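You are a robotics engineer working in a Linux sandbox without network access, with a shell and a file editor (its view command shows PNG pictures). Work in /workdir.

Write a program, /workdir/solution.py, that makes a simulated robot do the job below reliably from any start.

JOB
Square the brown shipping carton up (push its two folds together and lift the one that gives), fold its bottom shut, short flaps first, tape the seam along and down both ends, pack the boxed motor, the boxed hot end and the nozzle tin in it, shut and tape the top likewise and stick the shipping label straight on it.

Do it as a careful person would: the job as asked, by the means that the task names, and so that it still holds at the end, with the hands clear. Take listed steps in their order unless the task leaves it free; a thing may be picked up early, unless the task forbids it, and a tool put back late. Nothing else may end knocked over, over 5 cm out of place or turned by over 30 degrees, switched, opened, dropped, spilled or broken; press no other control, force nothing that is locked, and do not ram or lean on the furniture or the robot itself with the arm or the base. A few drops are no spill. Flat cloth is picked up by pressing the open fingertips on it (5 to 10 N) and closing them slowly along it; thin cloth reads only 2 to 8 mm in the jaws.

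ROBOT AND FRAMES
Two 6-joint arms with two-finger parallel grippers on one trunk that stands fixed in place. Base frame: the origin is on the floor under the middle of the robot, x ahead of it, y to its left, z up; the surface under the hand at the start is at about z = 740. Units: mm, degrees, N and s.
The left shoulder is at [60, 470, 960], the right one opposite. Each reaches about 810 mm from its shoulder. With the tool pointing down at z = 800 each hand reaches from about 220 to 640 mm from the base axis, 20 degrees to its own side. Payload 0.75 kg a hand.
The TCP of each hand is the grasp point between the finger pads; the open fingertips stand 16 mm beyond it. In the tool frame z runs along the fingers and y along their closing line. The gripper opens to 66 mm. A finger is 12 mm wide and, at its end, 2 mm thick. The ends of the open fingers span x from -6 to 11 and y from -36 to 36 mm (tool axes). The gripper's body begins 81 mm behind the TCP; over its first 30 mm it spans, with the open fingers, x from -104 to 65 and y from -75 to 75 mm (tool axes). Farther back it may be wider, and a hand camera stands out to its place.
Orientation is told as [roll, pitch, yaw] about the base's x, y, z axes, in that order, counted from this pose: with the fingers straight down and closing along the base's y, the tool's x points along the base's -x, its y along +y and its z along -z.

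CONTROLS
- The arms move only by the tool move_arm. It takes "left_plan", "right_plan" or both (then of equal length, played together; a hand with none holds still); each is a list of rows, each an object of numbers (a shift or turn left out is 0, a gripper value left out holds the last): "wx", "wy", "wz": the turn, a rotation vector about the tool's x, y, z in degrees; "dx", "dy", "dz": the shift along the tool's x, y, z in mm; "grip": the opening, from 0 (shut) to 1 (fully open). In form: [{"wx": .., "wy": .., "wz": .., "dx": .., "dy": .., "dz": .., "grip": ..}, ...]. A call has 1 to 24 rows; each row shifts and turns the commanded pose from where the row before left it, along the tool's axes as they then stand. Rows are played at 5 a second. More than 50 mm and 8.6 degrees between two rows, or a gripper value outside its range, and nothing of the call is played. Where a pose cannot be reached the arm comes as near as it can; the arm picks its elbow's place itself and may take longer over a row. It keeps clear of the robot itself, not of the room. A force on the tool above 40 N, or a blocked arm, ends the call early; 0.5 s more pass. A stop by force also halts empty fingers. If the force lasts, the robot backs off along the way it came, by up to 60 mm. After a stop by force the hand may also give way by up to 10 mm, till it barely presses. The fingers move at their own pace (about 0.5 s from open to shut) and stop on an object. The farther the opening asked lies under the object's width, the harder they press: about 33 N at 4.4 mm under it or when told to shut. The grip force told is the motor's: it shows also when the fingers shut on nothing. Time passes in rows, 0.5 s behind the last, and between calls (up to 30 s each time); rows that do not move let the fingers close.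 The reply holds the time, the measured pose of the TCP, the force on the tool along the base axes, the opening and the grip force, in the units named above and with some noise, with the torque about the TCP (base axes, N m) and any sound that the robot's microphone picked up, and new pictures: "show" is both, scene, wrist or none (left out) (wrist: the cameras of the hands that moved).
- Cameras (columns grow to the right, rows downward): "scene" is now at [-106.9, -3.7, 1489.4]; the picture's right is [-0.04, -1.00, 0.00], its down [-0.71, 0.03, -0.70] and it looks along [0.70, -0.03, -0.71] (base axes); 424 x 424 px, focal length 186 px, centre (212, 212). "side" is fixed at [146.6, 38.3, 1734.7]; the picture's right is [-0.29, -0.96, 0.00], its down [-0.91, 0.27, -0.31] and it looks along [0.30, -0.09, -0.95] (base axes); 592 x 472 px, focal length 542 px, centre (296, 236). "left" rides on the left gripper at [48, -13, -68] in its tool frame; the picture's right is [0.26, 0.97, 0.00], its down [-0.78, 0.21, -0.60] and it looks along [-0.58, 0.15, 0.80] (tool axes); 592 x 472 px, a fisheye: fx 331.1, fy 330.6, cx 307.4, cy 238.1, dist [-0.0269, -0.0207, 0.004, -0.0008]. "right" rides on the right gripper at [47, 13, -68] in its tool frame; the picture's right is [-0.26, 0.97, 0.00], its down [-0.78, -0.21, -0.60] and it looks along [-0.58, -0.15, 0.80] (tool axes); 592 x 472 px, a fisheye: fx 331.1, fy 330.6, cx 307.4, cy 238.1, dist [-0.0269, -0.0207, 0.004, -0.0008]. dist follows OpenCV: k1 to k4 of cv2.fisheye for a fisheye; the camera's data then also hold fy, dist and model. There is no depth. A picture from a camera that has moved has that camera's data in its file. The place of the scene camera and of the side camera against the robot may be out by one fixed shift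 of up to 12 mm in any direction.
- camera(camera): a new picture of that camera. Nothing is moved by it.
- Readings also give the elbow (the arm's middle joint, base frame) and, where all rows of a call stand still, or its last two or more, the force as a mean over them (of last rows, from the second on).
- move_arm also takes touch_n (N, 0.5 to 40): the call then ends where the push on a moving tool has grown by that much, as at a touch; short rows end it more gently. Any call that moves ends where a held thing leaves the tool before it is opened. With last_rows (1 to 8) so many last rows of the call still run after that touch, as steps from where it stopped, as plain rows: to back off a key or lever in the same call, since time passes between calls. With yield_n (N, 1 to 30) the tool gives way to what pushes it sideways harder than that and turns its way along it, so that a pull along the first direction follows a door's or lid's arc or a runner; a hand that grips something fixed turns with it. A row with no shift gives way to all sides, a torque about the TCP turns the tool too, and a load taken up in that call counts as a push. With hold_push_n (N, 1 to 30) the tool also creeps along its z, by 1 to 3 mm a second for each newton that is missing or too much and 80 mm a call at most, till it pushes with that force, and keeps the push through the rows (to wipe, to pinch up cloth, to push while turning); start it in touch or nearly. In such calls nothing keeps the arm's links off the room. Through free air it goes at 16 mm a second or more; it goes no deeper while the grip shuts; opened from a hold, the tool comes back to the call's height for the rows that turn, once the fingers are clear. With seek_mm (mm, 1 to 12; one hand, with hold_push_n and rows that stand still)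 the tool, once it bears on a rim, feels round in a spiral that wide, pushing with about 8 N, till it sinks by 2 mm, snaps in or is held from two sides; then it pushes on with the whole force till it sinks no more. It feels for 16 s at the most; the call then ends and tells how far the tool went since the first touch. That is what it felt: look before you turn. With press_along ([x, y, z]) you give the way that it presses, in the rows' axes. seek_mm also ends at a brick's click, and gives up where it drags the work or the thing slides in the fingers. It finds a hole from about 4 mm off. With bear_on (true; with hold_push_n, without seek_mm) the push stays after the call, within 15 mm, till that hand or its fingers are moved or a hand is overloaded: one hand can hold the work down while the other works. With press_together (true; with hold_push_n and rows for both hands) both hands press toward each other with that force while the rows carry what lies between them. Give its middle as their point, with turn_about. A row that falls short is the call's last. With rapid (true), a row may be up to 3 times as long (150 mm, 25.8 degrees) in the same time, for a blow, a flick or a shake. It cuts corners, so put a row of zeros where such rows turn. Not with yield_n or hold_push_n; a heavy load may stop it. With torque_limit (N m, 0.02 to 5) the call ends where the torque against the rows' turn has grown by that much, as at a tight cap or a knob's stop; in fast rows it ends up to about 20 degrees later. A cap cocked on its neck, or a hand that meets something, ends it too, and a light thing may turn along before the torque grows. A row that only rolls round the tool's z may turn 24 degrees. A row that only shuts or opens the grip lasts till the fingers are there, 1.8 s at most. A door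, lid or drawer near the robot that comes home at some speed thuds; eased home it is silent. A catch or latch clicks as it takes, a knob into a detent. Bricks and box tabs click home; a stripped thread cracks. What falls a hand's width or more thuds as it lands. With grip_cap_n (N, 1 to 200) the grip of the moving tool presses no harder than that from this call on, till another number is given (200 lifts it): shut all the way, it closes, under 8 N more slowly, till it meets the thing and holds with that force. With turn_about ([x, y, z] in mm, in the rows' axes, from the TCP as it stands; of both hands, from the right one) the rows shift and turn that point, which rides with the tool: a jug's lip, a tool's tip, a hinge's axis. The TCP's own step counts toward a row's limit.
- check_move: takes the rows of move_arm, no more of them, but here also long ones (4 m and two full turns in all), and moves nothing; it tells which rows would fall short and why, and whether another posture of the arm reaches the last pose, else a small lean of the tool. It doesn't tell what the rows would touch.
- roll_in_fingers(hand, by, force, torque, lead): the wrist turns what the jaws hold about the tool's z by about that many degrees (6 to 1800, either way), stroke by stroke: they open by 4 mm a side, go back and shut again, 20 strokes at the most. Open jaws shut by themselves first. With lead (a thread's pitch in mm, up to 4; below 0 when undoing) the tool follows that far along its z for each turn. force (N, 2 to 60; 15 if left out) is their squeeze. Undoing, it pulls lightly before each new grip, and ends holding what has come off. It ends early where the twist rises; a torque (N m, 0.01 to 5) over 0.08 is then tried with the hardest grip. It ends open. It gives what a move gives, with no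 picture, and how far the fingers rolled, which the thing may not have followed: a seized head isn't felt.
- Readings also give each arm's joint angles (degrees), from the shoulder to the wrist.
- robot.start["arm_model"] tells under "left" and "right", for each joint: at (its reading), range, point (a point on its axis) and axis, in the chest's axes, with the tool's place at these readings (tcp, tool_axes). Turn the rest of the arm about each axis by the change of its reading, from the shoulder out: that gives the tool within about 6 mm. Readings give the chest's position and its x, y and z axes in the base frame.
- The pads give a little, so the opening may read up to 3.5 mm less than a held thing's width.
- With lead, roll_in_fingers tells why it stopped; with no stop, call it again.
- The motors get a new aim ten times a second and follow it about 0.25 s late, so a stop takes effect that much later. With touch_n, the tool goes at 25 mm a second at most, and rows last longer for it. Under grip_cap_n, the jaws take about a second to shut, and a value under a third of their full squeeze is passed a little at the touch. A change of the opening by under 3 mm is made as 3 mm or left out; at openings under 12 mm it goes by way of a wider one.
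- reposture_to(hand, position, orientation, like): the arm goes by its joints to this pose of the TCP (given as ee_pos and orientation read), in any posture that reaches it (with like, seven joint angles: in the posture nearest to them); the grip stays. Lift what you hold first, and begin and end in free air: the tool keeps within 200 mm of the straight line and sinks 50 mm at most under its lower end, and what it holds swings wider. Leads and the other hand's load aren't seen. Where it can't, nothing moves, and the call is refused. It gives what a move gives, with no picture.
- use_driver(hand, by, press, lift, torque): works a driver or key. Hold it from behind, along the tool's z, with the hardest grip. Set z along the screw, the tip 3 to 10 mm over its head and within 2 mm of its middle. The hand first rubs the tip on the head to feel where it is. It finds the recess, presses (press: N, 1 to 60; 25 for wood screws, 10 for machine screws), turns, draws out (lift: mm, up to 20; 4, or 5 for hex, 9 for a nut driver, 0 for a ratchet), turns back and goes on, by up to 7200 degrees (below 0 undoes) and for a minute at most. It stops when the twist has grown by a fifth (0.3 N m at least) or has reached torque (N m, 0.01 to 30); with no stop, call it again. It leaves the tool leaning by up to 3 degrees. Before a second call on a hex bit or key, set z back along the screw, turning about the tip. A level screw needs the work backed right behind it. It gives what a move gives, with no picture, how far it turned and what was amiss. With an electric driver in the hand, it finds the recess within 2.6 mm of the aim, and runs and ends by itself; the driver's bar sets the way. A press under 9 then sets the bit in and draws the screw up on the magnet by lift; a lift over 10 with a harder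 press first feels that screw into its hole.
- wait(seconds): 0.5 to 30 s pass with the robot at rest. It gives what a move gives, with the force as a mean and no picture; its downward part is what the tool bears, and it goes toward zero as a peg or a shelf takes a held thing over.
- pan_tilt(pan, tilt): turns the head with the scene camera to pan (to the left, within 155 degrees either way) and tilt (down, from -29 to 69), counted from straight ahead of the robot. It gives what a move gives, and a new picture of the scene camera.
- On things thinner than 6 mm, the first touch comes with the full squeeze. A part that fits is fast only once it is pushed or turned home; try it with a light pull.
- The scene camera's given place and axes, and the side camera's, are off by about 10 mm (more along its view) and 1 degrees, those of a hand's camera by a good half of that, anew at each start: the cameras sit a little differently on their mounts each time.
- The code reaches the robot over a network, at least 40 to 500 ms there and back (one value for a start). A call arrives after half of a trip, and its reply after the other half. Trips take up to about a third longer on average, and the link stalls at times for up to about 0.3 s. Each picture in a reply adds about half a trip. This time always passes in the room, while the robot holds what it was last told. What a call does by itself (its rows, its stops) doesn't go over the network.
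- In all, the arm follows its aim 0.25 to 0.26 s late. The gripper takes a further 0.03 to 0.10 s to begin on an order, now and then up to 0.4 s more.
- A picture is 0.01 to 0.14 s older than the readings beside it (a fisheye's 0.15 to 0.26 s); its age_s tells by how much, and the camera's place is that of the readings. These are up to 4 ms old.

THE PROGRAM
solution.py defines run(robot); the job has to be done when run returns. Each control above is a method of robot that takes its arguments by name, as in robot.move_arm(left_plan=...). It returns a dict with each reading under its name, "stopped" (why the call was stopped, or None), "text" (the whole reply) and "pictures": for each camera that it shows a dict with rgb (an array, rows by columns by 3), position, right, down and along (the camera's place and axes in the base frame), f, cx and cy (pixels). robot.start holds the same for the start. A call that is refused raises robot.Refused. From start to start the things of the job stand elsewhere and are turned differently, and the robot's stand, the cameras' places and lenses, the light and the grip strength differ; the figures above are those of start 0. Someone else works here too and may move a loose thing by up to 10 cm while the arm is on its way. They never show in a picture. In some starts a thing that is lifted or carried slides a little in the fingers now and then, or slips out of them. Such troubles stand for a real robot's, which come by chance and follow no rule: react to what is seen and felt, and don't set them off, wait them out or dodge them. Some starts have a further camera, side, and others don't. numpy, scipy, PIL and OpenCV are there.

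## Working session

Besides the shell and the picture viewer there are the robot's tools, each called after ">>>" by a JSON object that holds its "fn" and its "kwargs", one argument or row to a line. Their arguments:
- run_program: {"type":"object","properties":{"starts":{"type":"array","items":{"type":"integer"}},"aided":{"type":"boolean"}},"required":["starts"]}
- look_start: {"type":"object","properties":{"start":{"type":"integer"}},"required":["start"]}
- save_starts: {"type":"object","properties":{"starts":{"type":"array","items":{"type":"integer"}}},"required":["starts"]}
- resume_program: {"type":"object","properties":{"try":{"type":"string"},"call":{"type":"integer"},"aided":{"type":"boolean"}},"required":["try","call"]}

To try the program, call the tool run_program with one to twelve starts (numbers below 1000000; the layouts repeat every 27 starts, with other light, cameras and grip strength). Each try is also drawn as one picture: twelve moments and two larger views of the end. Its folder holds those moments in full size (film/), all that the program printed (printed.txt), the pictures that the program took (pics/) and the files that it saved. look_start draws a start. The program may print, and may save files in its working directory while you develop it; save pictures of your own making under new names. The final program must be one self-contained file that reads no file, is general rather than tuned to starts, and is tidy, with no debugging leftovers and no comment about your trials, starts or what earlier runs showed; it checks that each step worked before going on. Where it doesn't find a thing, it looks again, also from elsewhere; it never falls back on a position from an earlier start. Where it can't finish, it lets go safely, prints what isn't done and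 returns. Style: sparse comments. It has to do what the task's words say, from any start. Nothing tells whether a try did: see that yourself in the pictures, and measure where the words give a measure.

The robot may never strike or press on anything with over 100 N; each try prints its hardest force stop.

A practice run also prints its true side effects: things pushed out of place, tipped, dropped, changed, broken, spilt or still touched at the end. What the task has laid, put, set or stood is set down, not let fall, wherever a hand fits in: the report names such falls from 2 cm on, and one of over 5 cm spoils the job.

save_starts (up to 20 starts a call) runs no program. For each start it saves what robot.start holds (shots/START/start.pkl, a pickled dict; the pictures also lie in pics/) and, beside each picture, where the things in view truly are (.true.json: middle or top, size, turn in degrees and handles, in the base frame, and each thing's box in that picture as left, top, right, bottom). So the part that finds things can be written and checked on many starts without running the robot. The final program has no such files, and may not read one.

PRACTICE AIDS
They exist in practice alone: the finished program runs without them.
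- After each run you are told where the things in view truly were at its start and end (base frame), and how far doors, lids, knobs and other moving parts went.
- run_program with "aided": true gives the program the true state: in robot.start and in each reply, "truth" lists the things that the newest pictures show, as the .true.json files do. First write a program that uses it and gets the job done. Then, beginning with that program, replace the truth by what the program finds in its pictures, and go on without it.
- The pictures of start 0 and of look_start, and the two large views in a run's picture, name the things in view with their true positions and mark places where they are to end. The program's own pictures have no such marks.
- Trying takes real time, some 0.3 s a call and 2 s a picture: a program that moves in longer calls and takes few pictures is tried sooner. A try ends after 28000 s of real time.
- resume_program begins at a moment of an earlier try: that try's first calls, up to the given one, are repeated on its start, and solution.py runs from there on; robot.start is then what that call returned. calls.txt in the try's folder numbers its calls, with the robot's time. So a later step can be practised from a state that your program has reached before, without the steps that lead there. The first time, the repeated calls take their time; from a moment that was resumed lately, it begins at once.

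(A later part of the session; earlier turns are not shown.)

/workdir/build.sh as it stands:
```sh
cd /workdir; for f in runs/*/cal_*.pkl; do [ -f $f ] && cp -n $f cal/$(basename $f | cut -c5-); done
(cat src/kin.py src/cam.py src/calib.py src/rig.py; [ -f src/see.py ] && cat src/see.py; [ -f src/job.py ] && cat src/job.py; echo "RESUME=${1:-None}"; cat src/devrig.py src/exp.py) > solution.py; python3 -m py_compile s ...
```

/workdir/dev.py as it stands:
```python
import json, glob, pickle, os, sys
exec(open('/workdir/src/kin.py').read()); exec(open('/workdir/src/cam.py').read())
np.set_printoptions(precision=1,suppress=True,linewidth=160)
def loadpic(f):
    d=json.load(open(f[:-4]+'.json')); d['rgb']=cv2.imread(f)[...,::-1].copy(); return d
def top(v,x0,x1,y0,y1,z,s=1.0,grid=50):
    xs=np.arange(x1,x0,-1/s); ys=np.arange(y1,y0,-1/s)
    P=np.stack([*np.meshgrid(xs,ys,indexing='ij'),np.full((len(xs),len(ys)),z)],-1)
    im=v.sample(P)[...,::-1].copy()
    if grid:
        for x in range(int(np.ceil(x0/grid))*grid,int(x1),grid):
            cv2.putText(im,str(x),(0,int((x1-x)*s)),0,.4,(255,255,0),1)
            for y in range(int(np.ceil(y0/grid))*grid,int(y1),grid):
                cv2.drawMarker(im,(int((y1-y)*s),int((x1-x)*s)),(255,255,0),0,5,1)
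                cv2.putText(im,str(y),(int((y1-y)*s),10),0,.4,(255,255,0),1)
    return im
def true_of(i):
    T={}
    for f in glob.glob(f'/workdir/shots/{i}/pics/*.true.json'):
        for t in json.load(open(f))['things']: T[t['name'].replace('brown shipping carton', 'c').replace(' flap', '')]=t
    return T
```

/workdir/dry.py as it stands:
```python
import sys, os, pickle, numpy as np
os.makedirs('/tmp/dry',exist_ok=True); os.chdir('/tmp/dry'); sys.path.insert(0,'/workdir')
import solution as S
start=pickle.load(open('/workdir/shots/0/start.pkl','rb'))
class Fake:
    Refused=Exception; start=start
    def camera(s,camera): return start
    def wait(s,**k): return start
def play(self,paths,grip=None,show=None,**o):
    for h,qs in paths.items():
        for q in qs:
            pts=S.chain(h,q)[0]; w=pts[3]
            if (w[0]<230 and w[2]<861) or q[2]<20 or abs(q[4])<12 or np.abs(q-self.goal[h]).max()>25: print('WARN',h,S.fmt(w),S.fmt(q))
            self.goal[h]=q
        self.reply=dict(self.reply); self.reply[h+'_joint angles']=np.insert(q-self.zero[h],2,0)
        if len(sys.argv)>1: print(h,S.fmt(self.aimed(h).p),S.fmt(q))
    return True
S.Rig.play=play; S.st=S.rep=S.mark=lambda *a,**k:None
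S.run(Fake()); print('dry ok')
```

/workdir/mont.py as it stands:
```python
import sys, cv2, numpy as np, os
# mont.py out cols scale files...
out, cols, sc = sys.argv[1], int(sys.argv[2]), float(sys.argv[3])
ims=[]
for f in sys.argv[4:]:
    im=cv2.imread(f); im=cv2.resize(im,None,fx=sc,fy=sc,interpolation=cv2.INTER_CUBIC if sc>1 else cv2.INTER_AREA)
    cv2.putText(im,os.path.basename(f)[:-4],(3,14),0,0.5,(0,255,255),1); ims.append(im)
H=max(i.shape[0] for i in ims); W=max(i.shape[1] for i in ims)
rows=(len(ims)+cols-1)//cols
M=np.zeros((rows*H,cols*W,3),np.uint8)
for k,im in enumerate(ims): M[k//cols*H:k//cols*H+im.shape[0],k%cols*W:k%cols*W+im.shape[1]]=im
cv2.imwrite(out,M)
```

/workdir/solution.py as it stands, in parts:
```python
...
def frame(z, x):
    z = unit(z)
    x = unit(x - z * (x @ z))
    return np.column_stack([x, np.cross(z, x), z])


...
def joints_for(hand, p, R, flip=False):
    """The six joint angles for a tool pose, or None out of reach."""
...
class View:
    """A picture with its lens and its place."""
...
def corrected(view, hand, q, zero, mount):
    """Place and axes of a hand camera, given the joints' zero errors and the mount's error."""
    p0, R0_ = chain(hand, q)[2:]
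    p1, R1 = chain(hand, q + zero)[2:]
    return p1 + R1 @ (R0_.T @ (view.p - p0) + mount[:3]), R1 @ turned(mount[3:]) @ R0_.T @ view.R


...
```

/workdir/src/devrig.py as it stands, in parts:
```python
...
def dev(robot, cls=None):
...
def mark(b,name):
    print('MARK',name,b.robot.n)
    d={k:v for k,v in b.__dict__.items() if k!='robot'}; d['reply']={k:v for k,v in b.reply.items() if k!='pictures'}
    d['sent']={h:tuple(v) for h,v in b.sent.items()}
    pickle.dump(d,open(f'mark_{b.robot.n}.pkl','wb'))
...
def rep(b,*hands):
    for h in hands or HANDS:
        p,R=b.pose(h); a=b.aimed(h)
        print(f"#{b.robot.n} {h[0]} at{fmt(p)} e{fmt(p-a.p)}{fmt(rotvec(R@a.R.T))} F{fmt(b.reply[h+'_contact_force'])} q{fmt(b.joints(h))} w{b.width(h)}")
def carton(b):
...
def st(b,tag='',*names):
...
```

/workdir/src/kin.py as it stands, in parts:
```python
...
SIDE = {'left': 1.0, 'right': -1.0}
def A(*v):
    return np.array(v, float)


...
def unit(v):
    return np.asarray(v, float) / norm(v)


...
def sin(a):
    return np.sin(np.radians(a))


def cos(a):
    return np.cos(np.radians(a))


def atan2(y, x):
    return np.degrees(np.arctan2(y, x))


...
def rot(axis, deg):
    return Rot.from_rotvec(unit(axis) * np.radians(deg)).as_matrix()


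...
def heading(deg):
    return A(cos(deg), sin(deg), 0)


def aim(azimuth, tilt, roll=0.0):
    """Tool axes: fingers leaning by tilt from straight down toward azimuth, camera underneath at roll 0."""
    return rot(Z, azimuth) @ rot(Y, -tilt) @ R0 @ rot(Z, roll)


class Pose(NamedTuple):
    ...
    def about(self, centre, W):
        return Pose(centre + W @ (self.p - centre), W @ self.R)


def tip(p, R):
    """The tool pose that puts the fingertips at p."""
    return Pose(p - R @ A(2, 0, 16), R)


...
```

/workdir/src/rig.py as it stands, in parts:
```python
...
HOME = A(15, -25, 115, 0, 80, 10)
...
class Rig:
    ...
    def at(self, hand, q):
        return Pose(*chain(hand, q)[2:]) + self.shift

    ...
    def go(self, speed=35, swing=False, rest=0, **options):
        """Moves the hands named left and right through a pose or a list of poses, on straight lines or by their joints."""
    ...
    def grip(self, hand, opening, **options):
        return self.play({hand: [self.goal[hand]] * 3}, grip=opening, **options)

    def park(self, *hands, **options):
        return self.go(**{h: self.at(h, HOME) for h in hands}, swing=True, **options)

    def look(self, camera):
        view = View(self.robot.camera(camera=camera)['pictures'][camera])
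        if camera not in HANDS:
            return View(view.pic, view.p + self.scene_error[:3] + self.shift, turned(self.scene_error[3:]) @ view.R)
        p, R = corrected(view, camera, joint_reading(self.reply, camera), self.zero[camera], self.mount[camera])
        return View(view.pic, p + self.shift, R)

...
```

```bash
cd /workdir
cat > src/exp.py <<'EOF'
def run(robot):
    b=dev(robot)
    az=-103; l=heading(az); w=np.cross(Z,l); c=A(380,-53,916)
    def poke(k,z,r=40): return tip(c+k*(110-r)*l+z*Z,aim(az+180*(k>0),20,180))
    b.go(right=poke(1,50),left=poke(-1,50));b.go(right=poke(1,-20),left=poke(-1,-20),speed=10); b.look('scene'); st(b)
    b.go(right=poke(1,110),left=poke(-1,110),grip=0); st(b); mark(b,'short')
    def side(k,f,dz=0,r=62):
        n=-k*w
        return tip(c+3*Z+k*75*w+r*(Z*cos(f)+n*sin(f))-5*(n*cos(f)-Z*sin(f))+dz*Z-k*8*l,aim(az+180*(k<0),45,180))
    b.go(left=side(1,-20,60),right=side(-1,-20,60),swing=True); b.go(left=side(1,-20),right=side(-1,-20))
    for f in (10,30,50,70,90,100):
        b.go(left=[side(1,f-10),side(1,f)],right=[side(-1,f-10),side(-1,f)],speed=8); st(b,f); rep(b)
    b.look('scene'); b.look('left'); mark(b,'long')
EOF
sh build.sh "('051_start0',102)"; python3 dry.py 1| tail -8
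```

```text
left [397 22 980] [47 35 55 17 79 123]
right [363 -128 980] [44 9 95 13 60 142]
left [397 22 910] [47 36 66 18 67 119]
right [363 -128 910] [44 14 103 15 48 138]
left [397 22 1040] [47 37 40 16 92 126]
right [363 -128 1040] [44 7 86 11 70 144]Traceback (most recent call last):
  File "/workdir/dry.py", line 19, in <module>
    S.run(Fake()); print('dry ok')
    ~~~~~^^^^^^^^
  File "/workdir/solution.py", line 526, in run
    b.go(left=side(1,-20,60),right=side(-1,-20,60),swing=True); b.go(left=side(1,-20),right=side(-1,-20))
    ~~~~^^^^^^^^^^^^^^^^^^^^^^^^^^^^^^^^^^^^^^^^^^^^^^^^^^^^^^
  File "/workdir/solution.py", line 370, in go
    legs = {h: self.leg(h, paths[h][-1], pose, swing) for h, pose in zip(routes, poses)}
               ~~~~~~~~^^^^^^^^^^^^^^^^^^^^^^^^^^^^^^
  File "/workdir/solution.py", line 390, in leg
    q1 = reach(pose)
  File "/workdir/solution.py", line 386, in reach
    raise Trouble(f'the {hand} hand cannot reach {target.p.round()}')
solution.Trouble: the left hand cannot reach [ 483.  -56. 1045.]
```

>>> {"fn": "resume_program", "kwargs": {
  "try": "051_start0",
  "call": 102,
  "aided": true
}}

```text
start 0: the program crashed; ended at 183 s after 4 calls; force stops 1, the hardest at 40 N; side effects: none; picture: runs/052_start0/film.png
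truly, at the start (base frame, mm): brown shipping carton middle [442.0, 99.0, 742.0], turned -83.0 degrees; boxed motor middle [524.0, 314.0, 775.0], turned -95.0 degrees; brown shipping carton inside top [398.0, 94.0, 818.0], turned -83.0 degrees; boxed hot end middle [433.0, 330.0, 769.0], turned -104.0 degrees; nozzle tin middle [344.0, 342.0, 766.0], turned -100.0 degrees; shipping label middle [396.0, -428.0, 829.0], turned -93.0 degrees; brown shipping carton back bottom flap middle [373.0, -61.0, 751.0], turned to 0.0 degrees (shut 90.0, open 0.0); brown shipping carton back wall middle [461.0, -50.0, 751.0], turned to 178.0 degrees (shut 90.0, open 0.0); brown shipping carton front bottom flap middle [354.0, 88.0, 742.0], turned to 0.0 degrees (shut 90.0, open 0.0); brown shipping carton left bottom flap middle [354.0, 123.0, 748.0], turned to 0.0 degrees (shut 90.0, open 0.0); brown shipping carton back top flap middle [550.0, -38.0, 751.0], turned to 0.0 degrees (shut 90.0, open 0.0); red tape gun middle [466.0, -283.0, 783.0], turned -1.0 degrees; order board middle [435.0, 330.0, 747.0], turned -100.0 degrees; brown shipping carton left wall middle [438.0, 134.0, 748.0], turned to 2.0 degrees (shut 90.0, open 0.0); brown shipping carton front top flap middle [531.0, 110.0, 742.0], turned to 0.0 degrees (shut 90.0, open 0.0); brown shipping carton left top flap middle [522.0, 145.0, 748.0], turned to 0.0 degrees (shut 90.0, open 0.0)
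truly, at the end (base frame, mm): brown shipping carton middle [299.0, -32.0, 866.0], turned -102.0 degrees; boxed motor middle [524.0, 314.0, 775.0], turned -95.0 degrees; brown shipping carton inside top [374.0, -48.0, 911.0], turned -102.0 degrees; boxed hot end middle [433.0, 330.0, 769.0], turned -104.0 degrees; nozzle tin middle [344.0, 342.0, 766.0], turned -100.0 degrees; shipping label middle [396.0, -428.0, 829.0], turned -93.0 degrees; brown shipping carton right bottom flap middle [358.0, -133.0, 937.0], turned to 51.8 degrees (shut 90.0, open 0.0); brown shipping carton left bottom flap middle [387.0, 27.0, 935.0], turned to 55.1 degrees (shut 90.0, open 0.0); brown shipping carton back bottom flap middle [448.0, -72.0, 955.0], turned to -1.3 degrees (shut 90.0, open 0.0); brown shipping carton front bottom flap middle [298.0, -32.0, 955.0], turned to -1.2 degrees (shut 90.0, open 0.0); brown shipping carton left wall middle [396.0, 57.0, 866.0], turned to 86.6 degrees (shut 90.0, open 0.0); brown shipping carton right wall middle [350.0, -162.0, 866.0], turned to 86.6 degrees (shut 90.0, open 0.0); brown shipping carton back wall middle [447.0, -72.0, 866.0], turned to 93.4 degrees (shut 90.0, open 0.0); brown shipping carton left top flap middle [396.0, 58.0, 782.0], turned to -0.7 degrees (shut 90.0, open 0.0); brown shipping carton right top flap middle [350.0, -161.0, 782.0], turned to 0.7 degrees (shut 90.0, open 0.0); brown shipping carton back top flap middle [447.0, -72.0, 778.0], turned to -0.1 degrees (shut 90.0, open 0.0)
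truly, parts that move: brown shipping carton back bottom flap turns from 90 (shut) to 0 (open) degrees: 0 at the start, -3.4 to 0 on the way, -1.3 at the end; brown shipping carton back wall turns from 90 (shut) to 0 (open) degrees: 178 at the start, 92.6 to 178 on the way, 93.4 at the end; brown shipping carton front bottom flap turns from 90 (shut) to 0 (open) degrees: 0 at the start, -1.5 to 0 on the way, -1.2 at the end; brown shipping carton left bottom flap turns from 90 (shut) to 0 (open) degrees: 0 at the start, 0 to 102.9 on the way, 55.1 at the end; brown shipping carton back top flap turns from 90 (shut) to 0 (open) degrees: 0 at the start, -0.2 to 3.5 on the way, -0.1 at the end; brown shipping carton left wall turns from 90 (shut) to 0 (open) degrees: 2 at the start, 2 to 87.4 on the way, 86.6 at the end; brown shipping carton front top flap turns from 90 (shut) to 0 (open) degrees: 0 at the start, -2.6 to 1.2 on the way, 0.1 at the end; brown shipping carton left top flap turns from 90 (shut) to 0 (open) degrees: 0 at the start, -0.7 to 0 on the way, -0.7 at the end
 T  lb=103 rb=104 a=87 c[380 -53 866] l-103/0 hz-1.00
 T  lb=55 rb=52 a=87 c[373 -52 866] l-102/0 hz-1.00
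MARK short 106
Traceback (most recent call last):
  File "solution.py", line 526, in run
    b.go(left=side(1,-20,60),right=side(-1,-20,60),swing=True); b.go(left=side(1,-20),right=side(-1,-20))
    ~~~~^^^^^^^^^^^^^^^^^^^^^^^^^^^^^^^^^^^^^^^^^^^^^^^^^^^^^^
  File "solution.py", line 370, in go
    legs = {h: self.leg(h, paths[h][-1], pose, swing) for h, pose in zip(routes, poses)}
               ~~~~~~~~^^^^^^^^^^^^^^^^^^^^^^^^^^^^^^
  File "solution.py", line 390, in leg
    q1 = reach(pose)
  File "solution.py", line 386, in reach
    raise Trouble(f'the {hand} hand cannot reach {target.p.round()}')
<run_path>.Trouble: the left hand cannot reach [ 483.  -56. 1045.]
```

```bash
cd /workdir && cat > src/exp.py <<'EOF'
def run(robot):
    b=dev(robot); b.look('scene')
    az=-102; l=heading(az); w=np.cross(Z,l); c=A(373,-52,916)
    def side(k,f,dz=0,r=62):
        n=-k*w
        return tip(c+3*Z+k*75*w+r*(Z*cos(f)+n*sin(f))-5*(n*cos(f)-Z*sin(f))+dz*Z+k*8*l,aim(az+180*(k>0),45,180))
    b.go(right=side(1,-20,60),left=side(-1,-20,60),swing=True); b.go(right=side(1,-20),left=side(-1,-20))
    for f in (10,30,50,70,90,100):
        b.go(right=[side(1,f-10),side(1,f)],left=[side(-1,f-10),side(-1,f)],speed=8); st(b,f); rep(b)
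    b.look('scene'); b.look('left'); mark(b,'long')
EOF
sh build.sh "('052_start0',106)"; python3 dry.py 1| tail -8
```

```text
right [399 -79 973] [39 13 101 46 38 111]
left [359 -28 955] [48 30 77 46 53 103]
right [387 -76 955] [41 13 104 49 35 108]
left [365 -29 934] [47 32 78 48 51 101]
right [381 -75 934] [41 14 107 54 32 103]
left [365 -29 923] [47 33 79 49 50 99]
right [381 -75 923] [41 15 108 56 31 100]
dry ok
```

>>> {"fn": "resume_program", "kwargs": {
  "try": "052_start0",
  "call": 106,
  "aided": true
}}

```text
start 0: the program ran to its end; ended at 197 s after 11 calls; force stops 3, the hardest at 40 N; side effects: carton back bottom is still touched; carton front bottom is still touched; picture: runs/053_start0/film.png
truly, at the start (base frame, mm): brown shipping carton middle [442.0, 99.0, 742.0], turned -83.0 degrees; boxed motor middle [524.0, 314.0, 775.0], turned -95.0 degrees; brown shipping carton inside top [398.0, 94.0, 818.0], turned -83.0 degrees; boxed hot end middle [433.0, 330.0, 769.0], turned -104.0 degrees; nozzle tin middle [344.0, 342.0, 766.0], turned -100.0 degrees; shipping label middle [396.0, -428.0, 829.0], turned -93.0 degrees; brown shipping carton back bottom flap middle [373.0, -61.0, 751.0], turned to 0.0 degrees (shut 90.0, open 0.0); brown shipping carton back wall middle [461.0, -50.0, 751.0], turned to 178.0 degrees (shut 90.0, open 0.0); brown shipping carton front bottom flap middle [354.0, 88.0, 742.0], turned to 0.0 degrees (shut 90.0, open 0.0); brown shipping carton left bottom flap middle [354.0, 123.0, 748.0], turned to 0.0 degrees (shut 90.0, open 0.0); brown shipping carton back top flap middle [550.0, -38.0, 751.0], turned to 0.0 degrees (shut 90.0, open 0.0); red tape gun middle [466.0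, -283.0, 783.0], turned -1.0 degrees; order board middle [435.0, 330.0, 747.0], turned -100.0 degrees; brown shipping carton left wall middle [438.0, 134.0, 748.0], turned to 2.0 degrees (shut 90.0, open 0.0); brown shipping carton front top flap middle [531.0, 110.0, 742.0], turned to 0.0 degrees (shut 90.0, open 0.0); brown shipping carton left top flap middle [522.0, 145.0, 748.0], turned to 0.0 degrees (shut 90.0, open 0.0)
truly, at the end (base frame, mm): brown shipping carton middle [324.0, -63.0, 866.0], turned -111.0 degrees; boxed motor middle [524.0, 314.0, 775.0], turned -95.0 degrees; brown shipping carton inside top [396.0, -90.0, 911.0], turned -111.0 degrees; boxed hot end middle [433.0, 330.0, 769.0], turned -104.0 degrees; nozzle tin middle [344.0, 342.0, 766.0], turned -100.0 degrees; shipping label middle [396.0, -428.0, 829.0], turned -93.0 degrees; brown shipping carton front bottom flap middle [327.0, -64.0, 955.0], turned to 4.0 degrees (shut 90.0, open 0.0); brown shipping carton back bottom flap middle [465.0, -117.0, 955.0], turned to 4.3 degrees (shut 90.0, open 0.0); brown shipping carton right bottom flap middle [366.0, -167.0, 937.0], turned to 51.9 degrees (shut 90.0, open 0.0); brown shipping carton left bottom flap middle [425.0, -15.0, 935.0], turned to 55.1 degrees (shut 90.0, open 0.0); brown shipping carton back wall middle [468.0, -118.0, 866.0], turned to 90.0 degrees (shut 90.0, open 0.0); brown shipping carton right wall middle [356.0, -195.0, 866.0], turned to 90.0 degrees (shut 90.0, open 0.0); brown shipping carton left wall middle [437.0, 14.0, 866.0], turned to 90.0 degrees (shut 90.0, open 0.0); brown shipping carton front top flap middle [323.0, -62.0, 778.0], turned to -2.0 degrees (shut 90.0, open 0.0); brown shipping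 carton back top flap middle [463.0, -116.0, 778.0], turned to 6.7 degrees (shut 90.0, open 0.0); brown shipping carton right top flap middle [355.0, -194.0, 781.0], turned to 0.7 degrees (shut 90.0, open 0.0)
truly, parts that move: brown shipping carton back bottom flap turns from 90 (shut) to 0 (open) degrees: 0 at the start, -1.5 to 4.5 on the way, 4.3 at the end; brown shipping carton back wall turns from 90 (shut) to 0 (open) degrees: 178 at the start, 90 to 178 on the way, 90 at the end; brown shipping carton front bottom flap turns from 90 (shut) to 0 (open) degrees: 0 at the start, -1.2 to 4.3 on the way, 4 at the end; brown shipping carton left bottom flap turns from 90 (shut) to 0 (open) degrees: 0 at the start, 0 to 102.9 on the way, 55.1 at the end; brown shipping carton back top flap turns from 90 (shut) to 0 (open) degrees: 0 at the start, -0.1 to 6.7 on the way, 6.7 at the end; brown shipping carton left wall turns from 90 (shut) to 0 (open) degrees: 2 at the start, 2 to 90 on the way, 90 at the end; brown shipping carton front top flap turns from 90 (shut) to 0 (open) degrees: 0 at the start, -4 to 1.5 on the way, -2 at the end; brown shipping carton left top flap turns from 90 (shut) to 0 (open) degrees: 0 at the start, -0.7 to 0 on the way, -0.7 at the end
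 T 10 bb=4 fb=4 lb=55 rb=52 a=90 c[378 -60 866] l-109/0 hz-1.00
#110 l at[301 -19 994] e[-8 -2 3][0 0 -0] F[-11 11 -1] q[52 19 87 44 51 108] w0.0
#110 r at[448 -100 996] e[11 -13 5][1 -1 -2] F[13 3 -2] q[33 15 93 44 44 112] w0.0
 T 30 bb=4 fb=4 lb=55 rb=52 a=90 c[382 -72 866] l-110/0 hz-1.00
#111 l at[306 -30 994] e[-24 -8 9][-0 0 -2] F[-18 17 5] q[52 22 83 45 53 108] w0.0
#111 r at[450 -114 997] e[35 -32 12][1 -2 -5] F[21 -2 2] q[33 13 97 44 40 112] w0.0
 T 50 bb=4 bt=4 fb=4 ft=-4 lb=55 rb=52 a=90 c[386 -82 866] l-110/0 hz-1.00
#112 l at[311 -39 994] e[-36 -14 22][-1 1 -3] F[-24 24 14] q[52 24 79 46 55 107] w0.0
#112 r at[455 -126 997] e[56 -47 24][2 -4 -8] F[25 -6 10] q[32 11 100 46 36 109] w0.0
STOP 113 stopped in row 3 (left hand): the force on the tool passed its limit at 40 N (th
 T 70 bb=3 bt=5 fb=4 lb=55 rb=52 a=90 c[388 -87 866] l-111/0 hz-1.00
#113 l at[312 -44 995] e[0 0 0][0 0 0] F[3 -6 2] q[52 25 78 46 55 107] w0.0
#113 r at[459 -131 997] e[0 0 0][0 0 0] F[-3 -2 -1] q[31 11 101 47 35 109] w0.0
STOP 114 stopped in row 12 (left hand): the force on the tool passed its limit at 40 N (t
 T 90 bb=4 bt=6 fb=4 ft=-4 lb=55 rb=52 a=90 c[394 -90 866] l-111/0 hz-1.00
#114 l at[319 -46 994] e[0 0 0][0 0 0] F[-0 1 2] q[51 26 78 48 54 104] w0.0
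#114 r at[464 -133 998] e[0 0 0][0 0 0] F[2 2 1] q[31 10 103 50 31 106] w0.0
STOP 115 stopped in row 12 (left hand): the force on the tool passed its limit at 40 N (t
 T 100 bb=4 bt=7 fb=4 ft=-2 lb=55 rb=52 a=90 c[396 -90 866] l-111/0 hz-1.00
#115 l at[320 -47 995] e[0 0 0][0 0 0] F[-1 3 1] q[51 26 78 50 54 102] w0.0
#115 r at[465 -134 998] e[0 0 0][0 0 0] F[2 1 0] q[31 10 104 53 30 103] w0.0
MARK long 117
```

```bash
cd /workdir
cat > src/exp.py <<'EOF'
def run(robot):
    b=dev(robot); b.look('scene')
    az=-102; l=heading(az); w=np.cross(Z,l); c=A(373,-52,912.5)
    def poke(f,dz=0,r=45): return tip(c+110*l+r*(Z*cos(f)-l*sin(f))+22*w+dz*Z,aim(az+90,20))
    b.go(right=poke(55,90),left=b.at('left',HOME),swing=True); b.go(right=poke(55,10))
    for f in (80,100,120,140,160):
        b.go(right=[poke(f-10,-5),poke(f,-5)],speed=8); st(b,f); rep(b,'right')
    b.look('right'); b.robot.wait(seconds=30)
    b.go(right=[poke(120),poke(90),poke(70,80)]); b.look('scene'); st(b); mark(b,'x')
EOF
sh build.sh "('052_start0',106)"; python3 dry.py 1| tail -3
```

```text
right [371 -148 881] [54 19 101 -23 54 78]
right [377 -122 1024] [55 16 77 -19 80 70]
dry ok
```

>>> {"fn": "resume_program", "kwargs": {
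  "try": "052_start0",
  "call": 106,
  "aided": true
}}

```text
start 0: the program ran to its end; ended at 225 s after 12 calls; force stops 0; side effects: none; picture: runs/054_start0/film.png
truly, at the start (base frame, mm): brown shipping carton middle [442.0, 99.0, 742.0], turned -83.0 degrees; boxed motor middle [524.0, 314.0, 775.0], turned -95.0 degrees; brown shipping carton inside top [398.0, 94.0, 818.0], turned -83.0 degrees; boxed hot end middle [433.0, 330.0, 769.0], turned -104.0 degrees; nozzle tin middle [344.0, 342.0, 766.0], turned -100.0 degrees; shipping label middle [396.0, -428.0, 829.0], turned -93.0 degrees; brown shipping carton back bottom flap middle [373.0, -61.0, 751.0], turned to 0.0 degrees (shut 90.0, open 0.0); brown shipping carton back wall middle [461.0, -50.0, 751.0], turned to 178.0 degrees (shut 90.0, open 0.0); brown shipping carton front bottom flap middle [354.0, 88.0, 742.0], turned to 0.0 degrees (shut 90.0, open 0.0); brown shipping carton left bottom flap middle [354.0, 123.0, 748.0], turned to 0.0 degrees (shut 90.0, open 0.0); brown shipping carton back top flap middle [550.0, -38.0, 751.0], turned to 0.0 degrees (shut 90.0, open 0.0); red tape gun middle [466.0, -283.0, 783.0], turned -1.0 degrees; order board middle [435.0, 330.0, 747.0], turned -100.0 degrees; brown shipping carton left wall middle [438.0, 134.0, 748.0], turned to 2.0 degrees (shut 90.0, open 0.0); brown shipping carton front top flap middle [531.0, 110.0, 742.0], turned to 0.0 degrees (shut 90.0, open 0.0); brown shipping carton left top flap middle [522.0, 145.0, 748.0], turned to 0.0 degrees (shut 90.0, open 0.0)
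truly, at the end (base frame, mm): brown shipping carton middle [294.0, -65.0, 866.0], turned -106.0 degrees; boxed motor middle [524.0, 314.0, 775.0], turned -95.0 degrees; brown shipping carton inside top [368.0, -87.0, 911.0], turned -106.0 degrees; boxed hot end middle [433.0, 330.0, 769.0], turned -104.0 degrees; nozzle tin middle [344.0, 342.0, 766.0], turned -100.0 degrees; shipping label middle [396.0, -428.0, 829.0], turned -93.0 degrees; brown shipping carton back bottom flap middle [441.0, -115.0, 955.0], turned to -1.4 degrees (shut 90.0, open 0.0); brown shipping carton front bottom flap middle [293.0, -65.0, 955.0], turned to -1.2 degrees (shut 90.0, open 0.0); brown shipping carton right bottom flap middle [348.0, -161.0, 909.0], turned to 96.1 degrees (shut 90.0, open 0.0); brown shipping carton left bottom flap middle [388.0, -12.0, 935.0], turned to 54.9 degrees (shut 90.0, open 0.0); brown shipping carton back wall middle [440.0, -114.0, 866.0], turned to 92.6 degrees (shut 90.0, open 0.0); brown shipping carton right wall middle [336.0, -197.0, 866.0], turned to 87.4 degrees (shut 90.0, open 0.0); brown shipping carton left wall middle [398.0, 18.0, 866.0], turned to 87.4 degrees (shut 90.0, open 0.0); brown shipping carton back top flap middle [440.0, -114.0, 778.0], turned to 0.2 degrees (shut 90.0, open 0.0); brown shipping carton right top flap middle [336.0, -197.0, 782.0], turned to 0.7 degrees (shut 90.0, open 0.0); brown shipping carton front top flap middle [295.0, -66.0, 778.0], turned to 1.1 degrees (shut 90.0, open 0.0)
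truly, parts that move: brown shipping carton back bottom flap turns from 90 (shut) to 0 (open) degrees: 0 at the start, -1.5 to 0 on the way, -1.4 at the end; brown shipping carton back wall turns from 90 (shut) to 0 (open) degrees: 178 at the start, 92.6 to 178 on the way, 92.6 at the end; brown shipping carton front bottom flap turns from 90 (shut) to 0 (open) degrees: 0 at the start, -1.2 to 0 on the way, -1.2 at the end; brown shipping carton left bottom flap turns from 90 (shut) to 0 (open) degrees: 0 at the start, 0 to 102.9 on the way, 54.9 at the end; brown shipping carton back top flap turns from 90 (shut) to 0 (open) degrees: 0 at the start, -0.1 to 0.5 on the way, 0.2 at the end; brown shipping carton left wall turns from 90 (shut) to 0 (open) degrees: 2 at the start, 2 to 87.4 on the way, 87.4 at the end; brown shipping carton front top flap turns from 90 (shut) to 0 (open) degrees: 0 at the start, 0 to 1.5 on the way, 1.1 at the end; brown shipping carton left top flap turns from 90 (shut) to 0 (open) degrees: 0 at the start, -0.7 to 0 on the way, -0.7 at the end
 T 80 lb=55 rb=80 a=87 c[374 -52 866] l-102/0 hz-1.00
#110 r at[378 -121 940] e[1 -1 9][1 -1 0] F[1 0 7] q[55 19 89 -21 64 75] w0.0
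 T 100 lb=55 rb=98 a=87 c[374 -52 866] l-102/0 hz-1.00
#111 r at[379 -120 926] e[1 -0 11][1 -1 -0] F[2 2 8] q[55 20 91 -21 62 77] w0.0
 T 120 lb=55 rb=118 a=87 c[374 -52 866] l-102/0 hz-1.00
#112 r at[378 -125 912] e[1 1 11][1 -1 0] F[3 2 7] q[55 20 93 -22 59 77] w0.0
 T 140 lb=55 rb=130 a=87 c[370 -66 866] l-103/0 hz-1.00
#113 r at[374 -134 897] e[0 1 8][1 -1 -0] F[7 10 1] q[55 20 97 -22 56 78] w0.0
 T 160 lb=55 rb=129 a=87 c[367 -87 866] l-106/0 hz-1.00
#114 r at[371 -147 891] e[0 2 10][1 -1 -0] F[6 9 1] q[54 18 101 -23 54 79] w0.0
 T  lb=55 rb=96 a=87 c[367 -90 866] l-106/0 hz-1.00
MARK x 118
```

```bash
cd /workdir
ls runs/009*/pics runs/010*/pics runs/011*/pics runs/008*/pics | grep -v json | tr '\n' ' '
```

```text
runs/008_start0/pics: 021_side.png 026_scene.png 035_scene.png  runs/009_start0/pics: 000_left.png 000_right.png 000_scene.png 000_side.png 003_right.png 005_right.png 009_right.png 015_left.png 016_right.png 017_scene.png 028_side.png 029_right.png 030_scene.png  runs/010_start0/pics: 000_left.png 000_right.png 000_scene.png 000_side.png 005_right.png 015_left.png 016_right.png 017_scene.png 028_side.png 029_right.png 030_scene.png  runs/011_start0/pics: 028_side.png 029_left.png 030_scene.png 032_side.png 033_left.png 034_scene.png 
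```

```bash
cd /workdir && python3 mont.py v/a.jpg 3 1 runs/009_start0/pics/{003,005}_right.png runs/009_start0/pics/015_left.png runs/010_start0/pics/015_left.png runs/011_start0/pics/{029,033}_left.png
```

```text
(no output)
```

View /workdir/v/a.jpg

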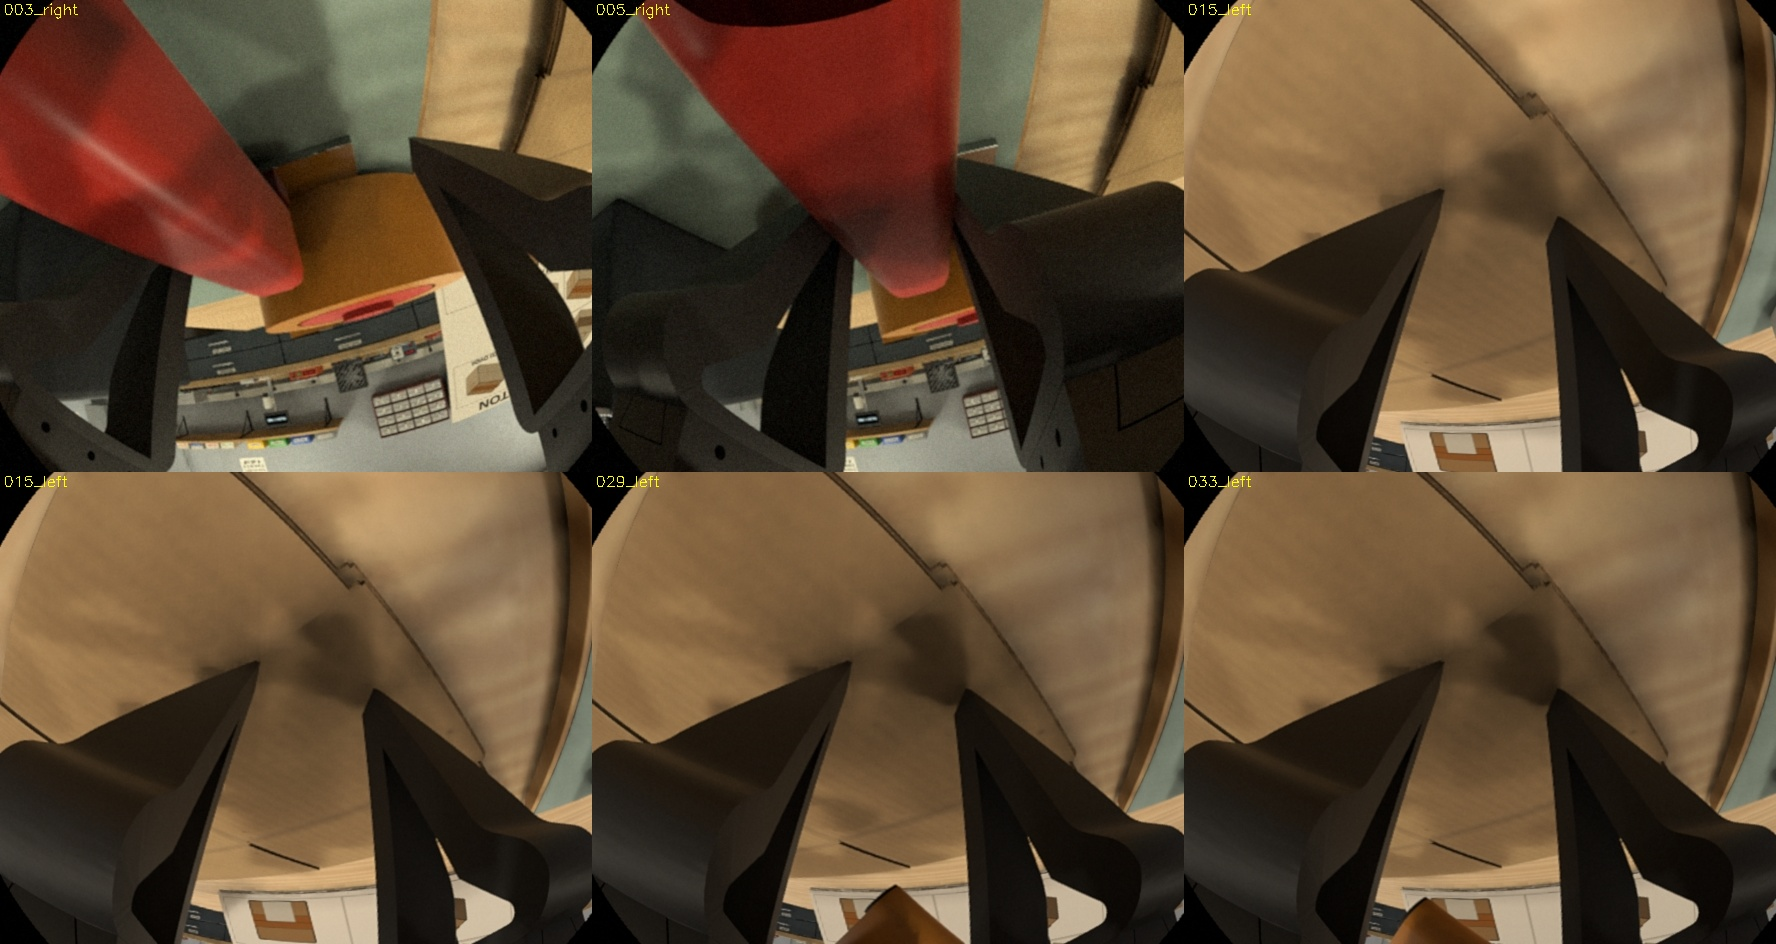

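```bash
cd /workdir && cat > src/exp.py <<'EOF'
def eye(hand,T,dist,R): return Pose(T-R@(A(47,-13*SIDE[hand],-68)+dist*unit(A(-.25,.1*SIDE[hand],1))),R)
def run(robot):
    b=dev(robot); b.look('scene')
    az=-106; l=heading(az); w=np.cross(Z,l); c=A(367,-90,912.5)
    def poke(f,dz=0,r=45): return tip(c-110*l+r*(Z*cos(f)+l*sin(f))+22*w+dz*Z,aim(az+90,20))
    b.go(left=poke(55,70),right=b.at('right',HOME),swing=True); b.go(left=poke(55,10))
    b.go(left=[poke(f,-5) for f in (70,85,100,115,130,138)],speed=8); st(b); rep(b,'left')
    G=A(590,-315,790)
    for R,d in ((aim(10,15),150),(aim(-35,35),150),(aim(50,35),160)):
        b.go(right=eye('right',G,d,R),swing=True,rest=2,show='wrist')
    b.go(right=b.at('right',HOME),swing=True)
    b.go(left=[poke(120),poke(90),poke(70,80)]); b.look('scene'); st(b); mark(b,'x')
    c,l,w,h,a=carton(b); az=atan2(l[1],l[0]); l=heading(az); w=np.cross(Z,l); c[2]=916
    def side(k,f,dz=0,r=62):
        n=-k*w
        return tip(c+3*Z+k*75*w+r*(Z*cos(f)+n*sin(f))-5*(n*cos(f)-Z*sin(f))+dz*Z+k*f/12*l,aim(az+180*(k>0),45,180))
    b.go(right=side(1,-20,60),left=side(-1,-20,60),swing=True); b.go(right=side(1,-20),left=side(-1,-20))
    for f in (10,30,50,70,90,105):
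        b.go(right=[side(1,f-10),side(1,f)],left=[side(-1,f-10),side(-1,f)],speed=8); st(b,f)
    rep(b); b.robot.wait(seconds=30);  b.reply=b.robot.wait(seconds=30); rep(b); st(b)
    mark(b,'long')
    b.go(right=side(1,90,80),left=side(-1,90,80)); st(b); b.look('scene')
EOF
sh build.sh "('054_start0',118)"; sed -i 's/^S.Rig.play=play;/S.carton=lambda b:(S.A(367,-90,866),S.heading(-106),S.heading(-16),-S.Z,90)\nS.Rig.play=play;/' dry.py; python3 dry.py 1| tail -30
```

```text
Traceback (most recent call last):
  File "/workdir/dry.py", line 20, in <module>
    S.run(Fake()); print('dry ok')
    ~~~~~^^^^^^^^
  File "/workdir/solution.py", line 522, in run
    b.go(left=poke(55,70),right=b.at('right',HOME),swing=True); b.go(left=poke(55,10))
    ~~~~^^^^^^^^^^^^^^^^^^^^^^^^^^^^^^^^^^^^^^^^^^^^^^^^^^^^^^
  File "/workdir/solution.py", line 370, in go
    legs = {h: self.leg(h, paths[h][-1], pose, swing) for h, pose in zip(routes, poses)}
               ~~~~~~~~^^^^^^^^^^^^^^^^^^^^^^^^^^^^^^
  File "/workdir/solution.py", line 390, in leg
    q1 = reach(pose)
  File "/workdir/solution.py", line 386, in reach
    raise Trouble(f'the {hand} hand cannot reach {target.p.round()}')
solution.Trouble: the left hand cannot reach [ 405.  -25. 1024.]
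```

```bash
cd /workdir && cp src/exp.py src/exp_long.py && cat > src/exp.py <<'EOF'
def eye(hand,T,dist,R): return Pose(T-R@(A(47,-13*SIDE[hand],-68)+dist*unit(A(-.2,.1*SIDE[hand],1))),R)
def run(robot):
    b=dev(robot); b.look('scene')
    G=A(590,-315,790)
    for R,d in ((aim(10,12),135),(aim(-50,50),150),(aim(70,50),150),(aim(10,-15),135)):
        b.go(right=eye('right',G,d,R)+40*Z,swing=True)
        b.go(right=eye('right',G,d,R),rest=2,show='wrist')
    az=-106; l=heading(az); w=np.cross(Z,l); c=A(367,-90,912.5)
    P=Pose(c+77*w+20*l+60*Z,aim(az+180,25,180))
    b.go(right=P+50*Z,swing=True,grip=1); b.go(right=P); b.grip('right',0)
    Q=P.about(c,rot(Z,16))+A(23,90,0)
    b.go(right=[P+5*Z,Q+5*Z,Q],speed=15); b.grip('right',.5); b.go(right=Q+50*Z); b.park('right',grip=0); b.look('scene'); st(b); mark(b,'moved')
EOF
sh build.sh "('054_start0',118)"; python3 dry.py 1| tail -30
```

```text
right [597 -314 897] [17 36 67 -2 65 7]
right [597 -314 857] [17 39 70 -2 59 7]
right [560 -277 894] [38 39 76 -53 73 108]
right [560 -277 854] [38 43 77 -55 70 113]
right [572 -360 894] [-4 31 91 59 59 -107]
right [572 -360 854] [-4 35 92 62 56 -113]Traceback (most recent call last):
  File "/workdir/dry.py", line 20, in <module>
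    S.run(Fake()); print('dry ok')
    ~~~~~^^^^^^^^
  File "/workdir/solution.py", line 522, in run
    b.go(right=eye('right',G,d,R)+40*Z,swing=True)
    ~~~~^^^^^^^^^^^^^^^^^^^^^^^^^^^^^^^^^^^^^^^^^^
  File "/workdir/solution.py", line 370, in go
    legs = {h: self.leg(h, paths[h][-1], pose, swing) for h, pose in zip(routes, poses)}
               ~~~~~~~~^^^^^^^^^^^^^^^^^^^^^^^^^^^^^^
  File "/workdir/solution.py", line 390, in leg
    q1 = reach(pose)
  File "/workdir/solution.py", line 386, in reach
    raise Trouble(f'the {hand} hand cannot reach {target.p.round()}')
solution.Trouble: the right hand cannot reach [ 626. -308.  886.]
```

```bash
cd /workdir && sed -i 's/,(aim(10,-15),135)//' src/exp.py; sh build.sh "('054_start0',118)"; python3 dry.py | tail -3
```

```text
dry ok
```

>>> {"fn": "resume_program", "kwargs": {
  "try": "054_start0",
  "call": 118,
  "aided": true
}}

```text
start 0: the program ran to its end; ended at 261 s after 17 calls; force stops 0; side effects: none; picture: runs/055_start0/film.png
truly, at the start (base frame, mm): brown shipping carton middle [442.0, 99.0, 742.0], turned -83.0 degrees; boxed motor middle [524.0, 314.0, 775.0], turned -95.0 degrees; brown shipping carton inside top [398.0, 94.0, 818.0], turned -83.0 degrees; boxed hot end middle [433.0, 330.0, 769.0], turned -104.0 degrees; nozzle tin middle [344.0, 342.0, 766.0], turned -100.0 degrees; shipping label middle [396.0, -428.0, 829.0], turned -93.0 degrees; brown shipping carton back bottom flap middle [373.0, -61.0, 751.0], turned to 0.0 degrees (shut 90.0, open 0.0); brown shipping carton back wall middle [461.0, -50.0, 751.0], turned to 178.0 degrees (shut 90.0, open 0.0); brown shipping carton front bottom flap middle [354.0, 88.0, 742.0], turned to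 0.0 degrees (shut 90.0, open 0.0); brown shipping carton left bottom flap middle [354.0, 123.0, 748.0], turned to 0.0 degrees (shut 90.0, open 0.0); brown shipping carton back top flap middle [550.0, -38.0, 751.0], turned to 0.0 degrees (shut 90.0, open 0.0); red tape gun middle [466.0, -283.0, 783.0], turned -1.0 degrees; order board middle [435.0, 330.0, 747.0], turned -100.0 degrees; brown shipping carton left wall middle [438.0, 134.0, 748.0], turned to 2.0 degrees (shut 90.0, open 0.0); brown shipping carton front top flap middle [531.0, 110.0, 742.0], turned to 0.0 degrees (shut 90.0, open 0.0); brown shipping carton left top flap middle [522.0, 145.0, 748.0], turned to 0.0 degrees (shut 90.0, open 0.0)
truly, at the end (base frame, mm): brown shipping carton middle [519.0, -26.0, 895.0], turned -122.0 degrees; boxed motor middle [524.0, 314.0, 775.0], turned -95.0 degrees; brown shipping carton inside top [557.0, -49.0, 819.0], turned -122.0 degrees; boxed hot end middle [433.0, 330.0, 769.0], turned -104.0 degrees; nozzle tin middle [344.0, 342.0, 766.0], turned -100.0 degrees; shipping label middle [396.0, -428.0, 829.0], turned -93.0 degrees; label feeder middle [421.0, -429.0, 791.0], turned -93.0 degrees; order board middle [435.0, 330.0, 747.0], turned -100.0 degrees; packing tool board middle [464.0, -364.0, 747.0], turned -93.0 degrees; red tape gun middle [465.0, -284.0, 783.0], turned -2.0 degrees; brown shipping carton right wall middle [458.0, -123.0, 818.0], turned to 87.5 degrees (shut 90.0, open 0.0); brown shipping carton right top flap middle [386.0, -78.0, 819.0], turned to 1.0 degrees (shut 90.0, open 0.0); grey work t-shirt middle [522.0, 633.0, 784.0], its own corners (two of the hem, then the upper outer ends) [[428.0, 625.0, 743.0], [532.0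, 651.0, 742.0], [441.0, 504.0, 752.0], [453.0, 692.0, 741.0]], the middle of its top edge [632.0, 601.0, 745.0], 12% lying open; brown shipping carton left top flap middle [504.0, 112.0, 818.0], turned to -0.7 degrees (shut 90.0, open 0.0); brown shipping carton front top flap middle [443.0, 21.0, 895.0], turned to 1.2 degrees (shut 90.0, open 0.0); brown shipping carton right bottom flap middle [522.0, -119.0, 817.0], turned to 82.0 degrees (shut 90.0, open 0.0)
truly, parts that move: brown shipping carton back bottom flap turns from 90 (shut) to 0 (open) degrees: 0 at the start, -1.5 to 1 on the way, 1 at the end; brown shipping carton back wall turns from 90 (shut) to 0 (open) degrees: 178 at the start, 92.5 to 178 on the way, 92.5 at the end; brown shipping carton front bottom flap turns from 90 (shut) to 0 (open) degrees: 0 at the start, -1.3 to 0 on the way, -0.9 at the end; brown shipping carton left bottom flap turns from 90 (shut) to 0 (open) degrees: 0 at the start, 0 to 102.9 on the way, 54.1 at the end; brown shipping carton back top flap turns from 90 (shut) to 0 (open) degrees: 0 at the start, -0.1 to 1.2 on the way, 1.2 at the end; brown shipping carton left wall turns from 90 (shut) to 0 (open) degrees: 2 at the start, 2 to 87.5 on the way, 87.5 at the end; brown shipping carton front top flap turns from 90 (shut) to 0 (open) degrees: 0 at the start, 0 to 1.5 on the way, 1.2 at the end; brown shipping carton left top flap turns from 90 (shut) to 0 (open) degrees: 0 at the start, -0.7 to 0 on the way, -0.7 at the end
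 T  rb=82 ?
MARK moved 135
```

```bash
cd /workdir && python3 mont.py v/a.jpg 3 1 runs/055_start0/pics/*right.png
```

```text
(no output)
```

View /workdir/v/a.jpg

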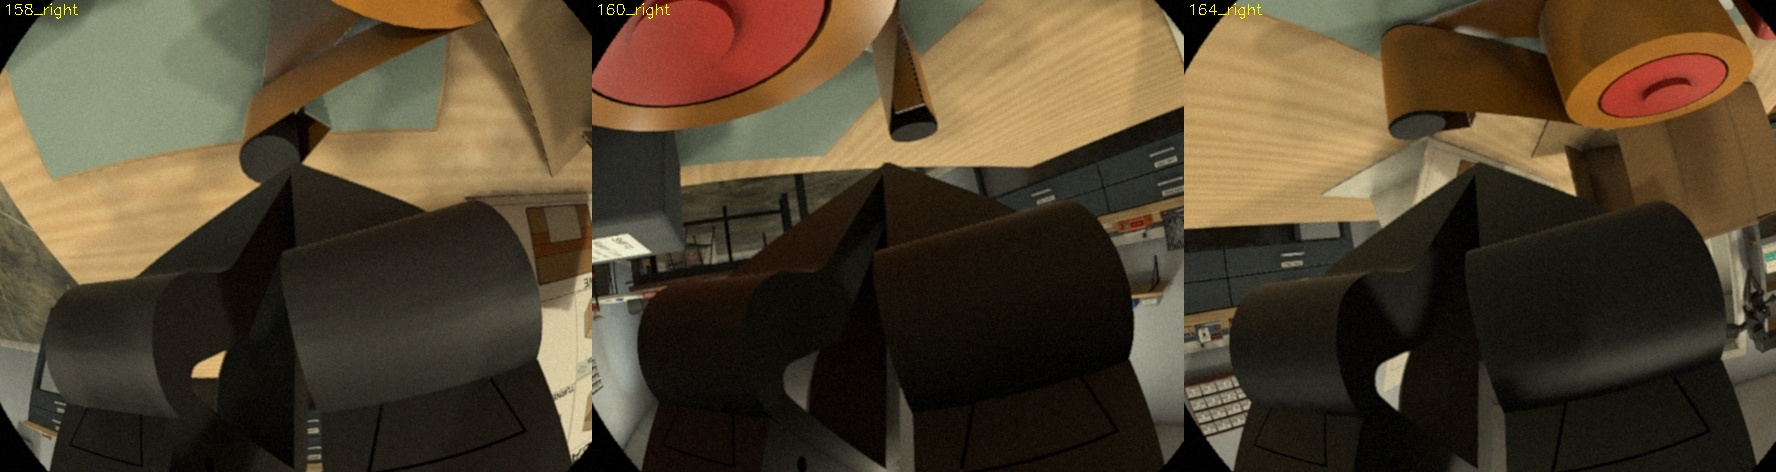

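```bash
cd /workdir && cat > t14.py <<'EOF'
from dev import *
import solution as S
st=pickle.load(open('runs/055_start0/mark_135.pkl','rb'))
def cv(f,h='right'):
    v=View(loadpic(f)); R0_=v.R@frame(A(-.58,-.15*(1 if h=='right' else -1),.8),A(-.26*(1 if h=='right' else -1),.97,0)).T
    p0=v.p-R0_@A(47,-13*SIDE[h],-68); q=joints_for(h,p0,R0_)
    p,R=S.corrected(v,h,q,st['zero'][h],st['mount'][h]); return View(v.pic,p+st['shift'],R)
if __name__=='__main__':
    ims=[top(cv(f'runs/055_start0/pics/{n}_right.png'),520,660,-380,-250,809,4,20) for n in (158,160,164)]
    cv2.imwrite('v/a.jpg',(np.hstack(ims)/255)**.6*255)
EOF
python3 t14.py
```

```text
[ WARN:0@0.521] global loadsave.cpp:1063 imwrite_ Unsupported depth image for selected encoder is fallbacked to CV_8U.
```

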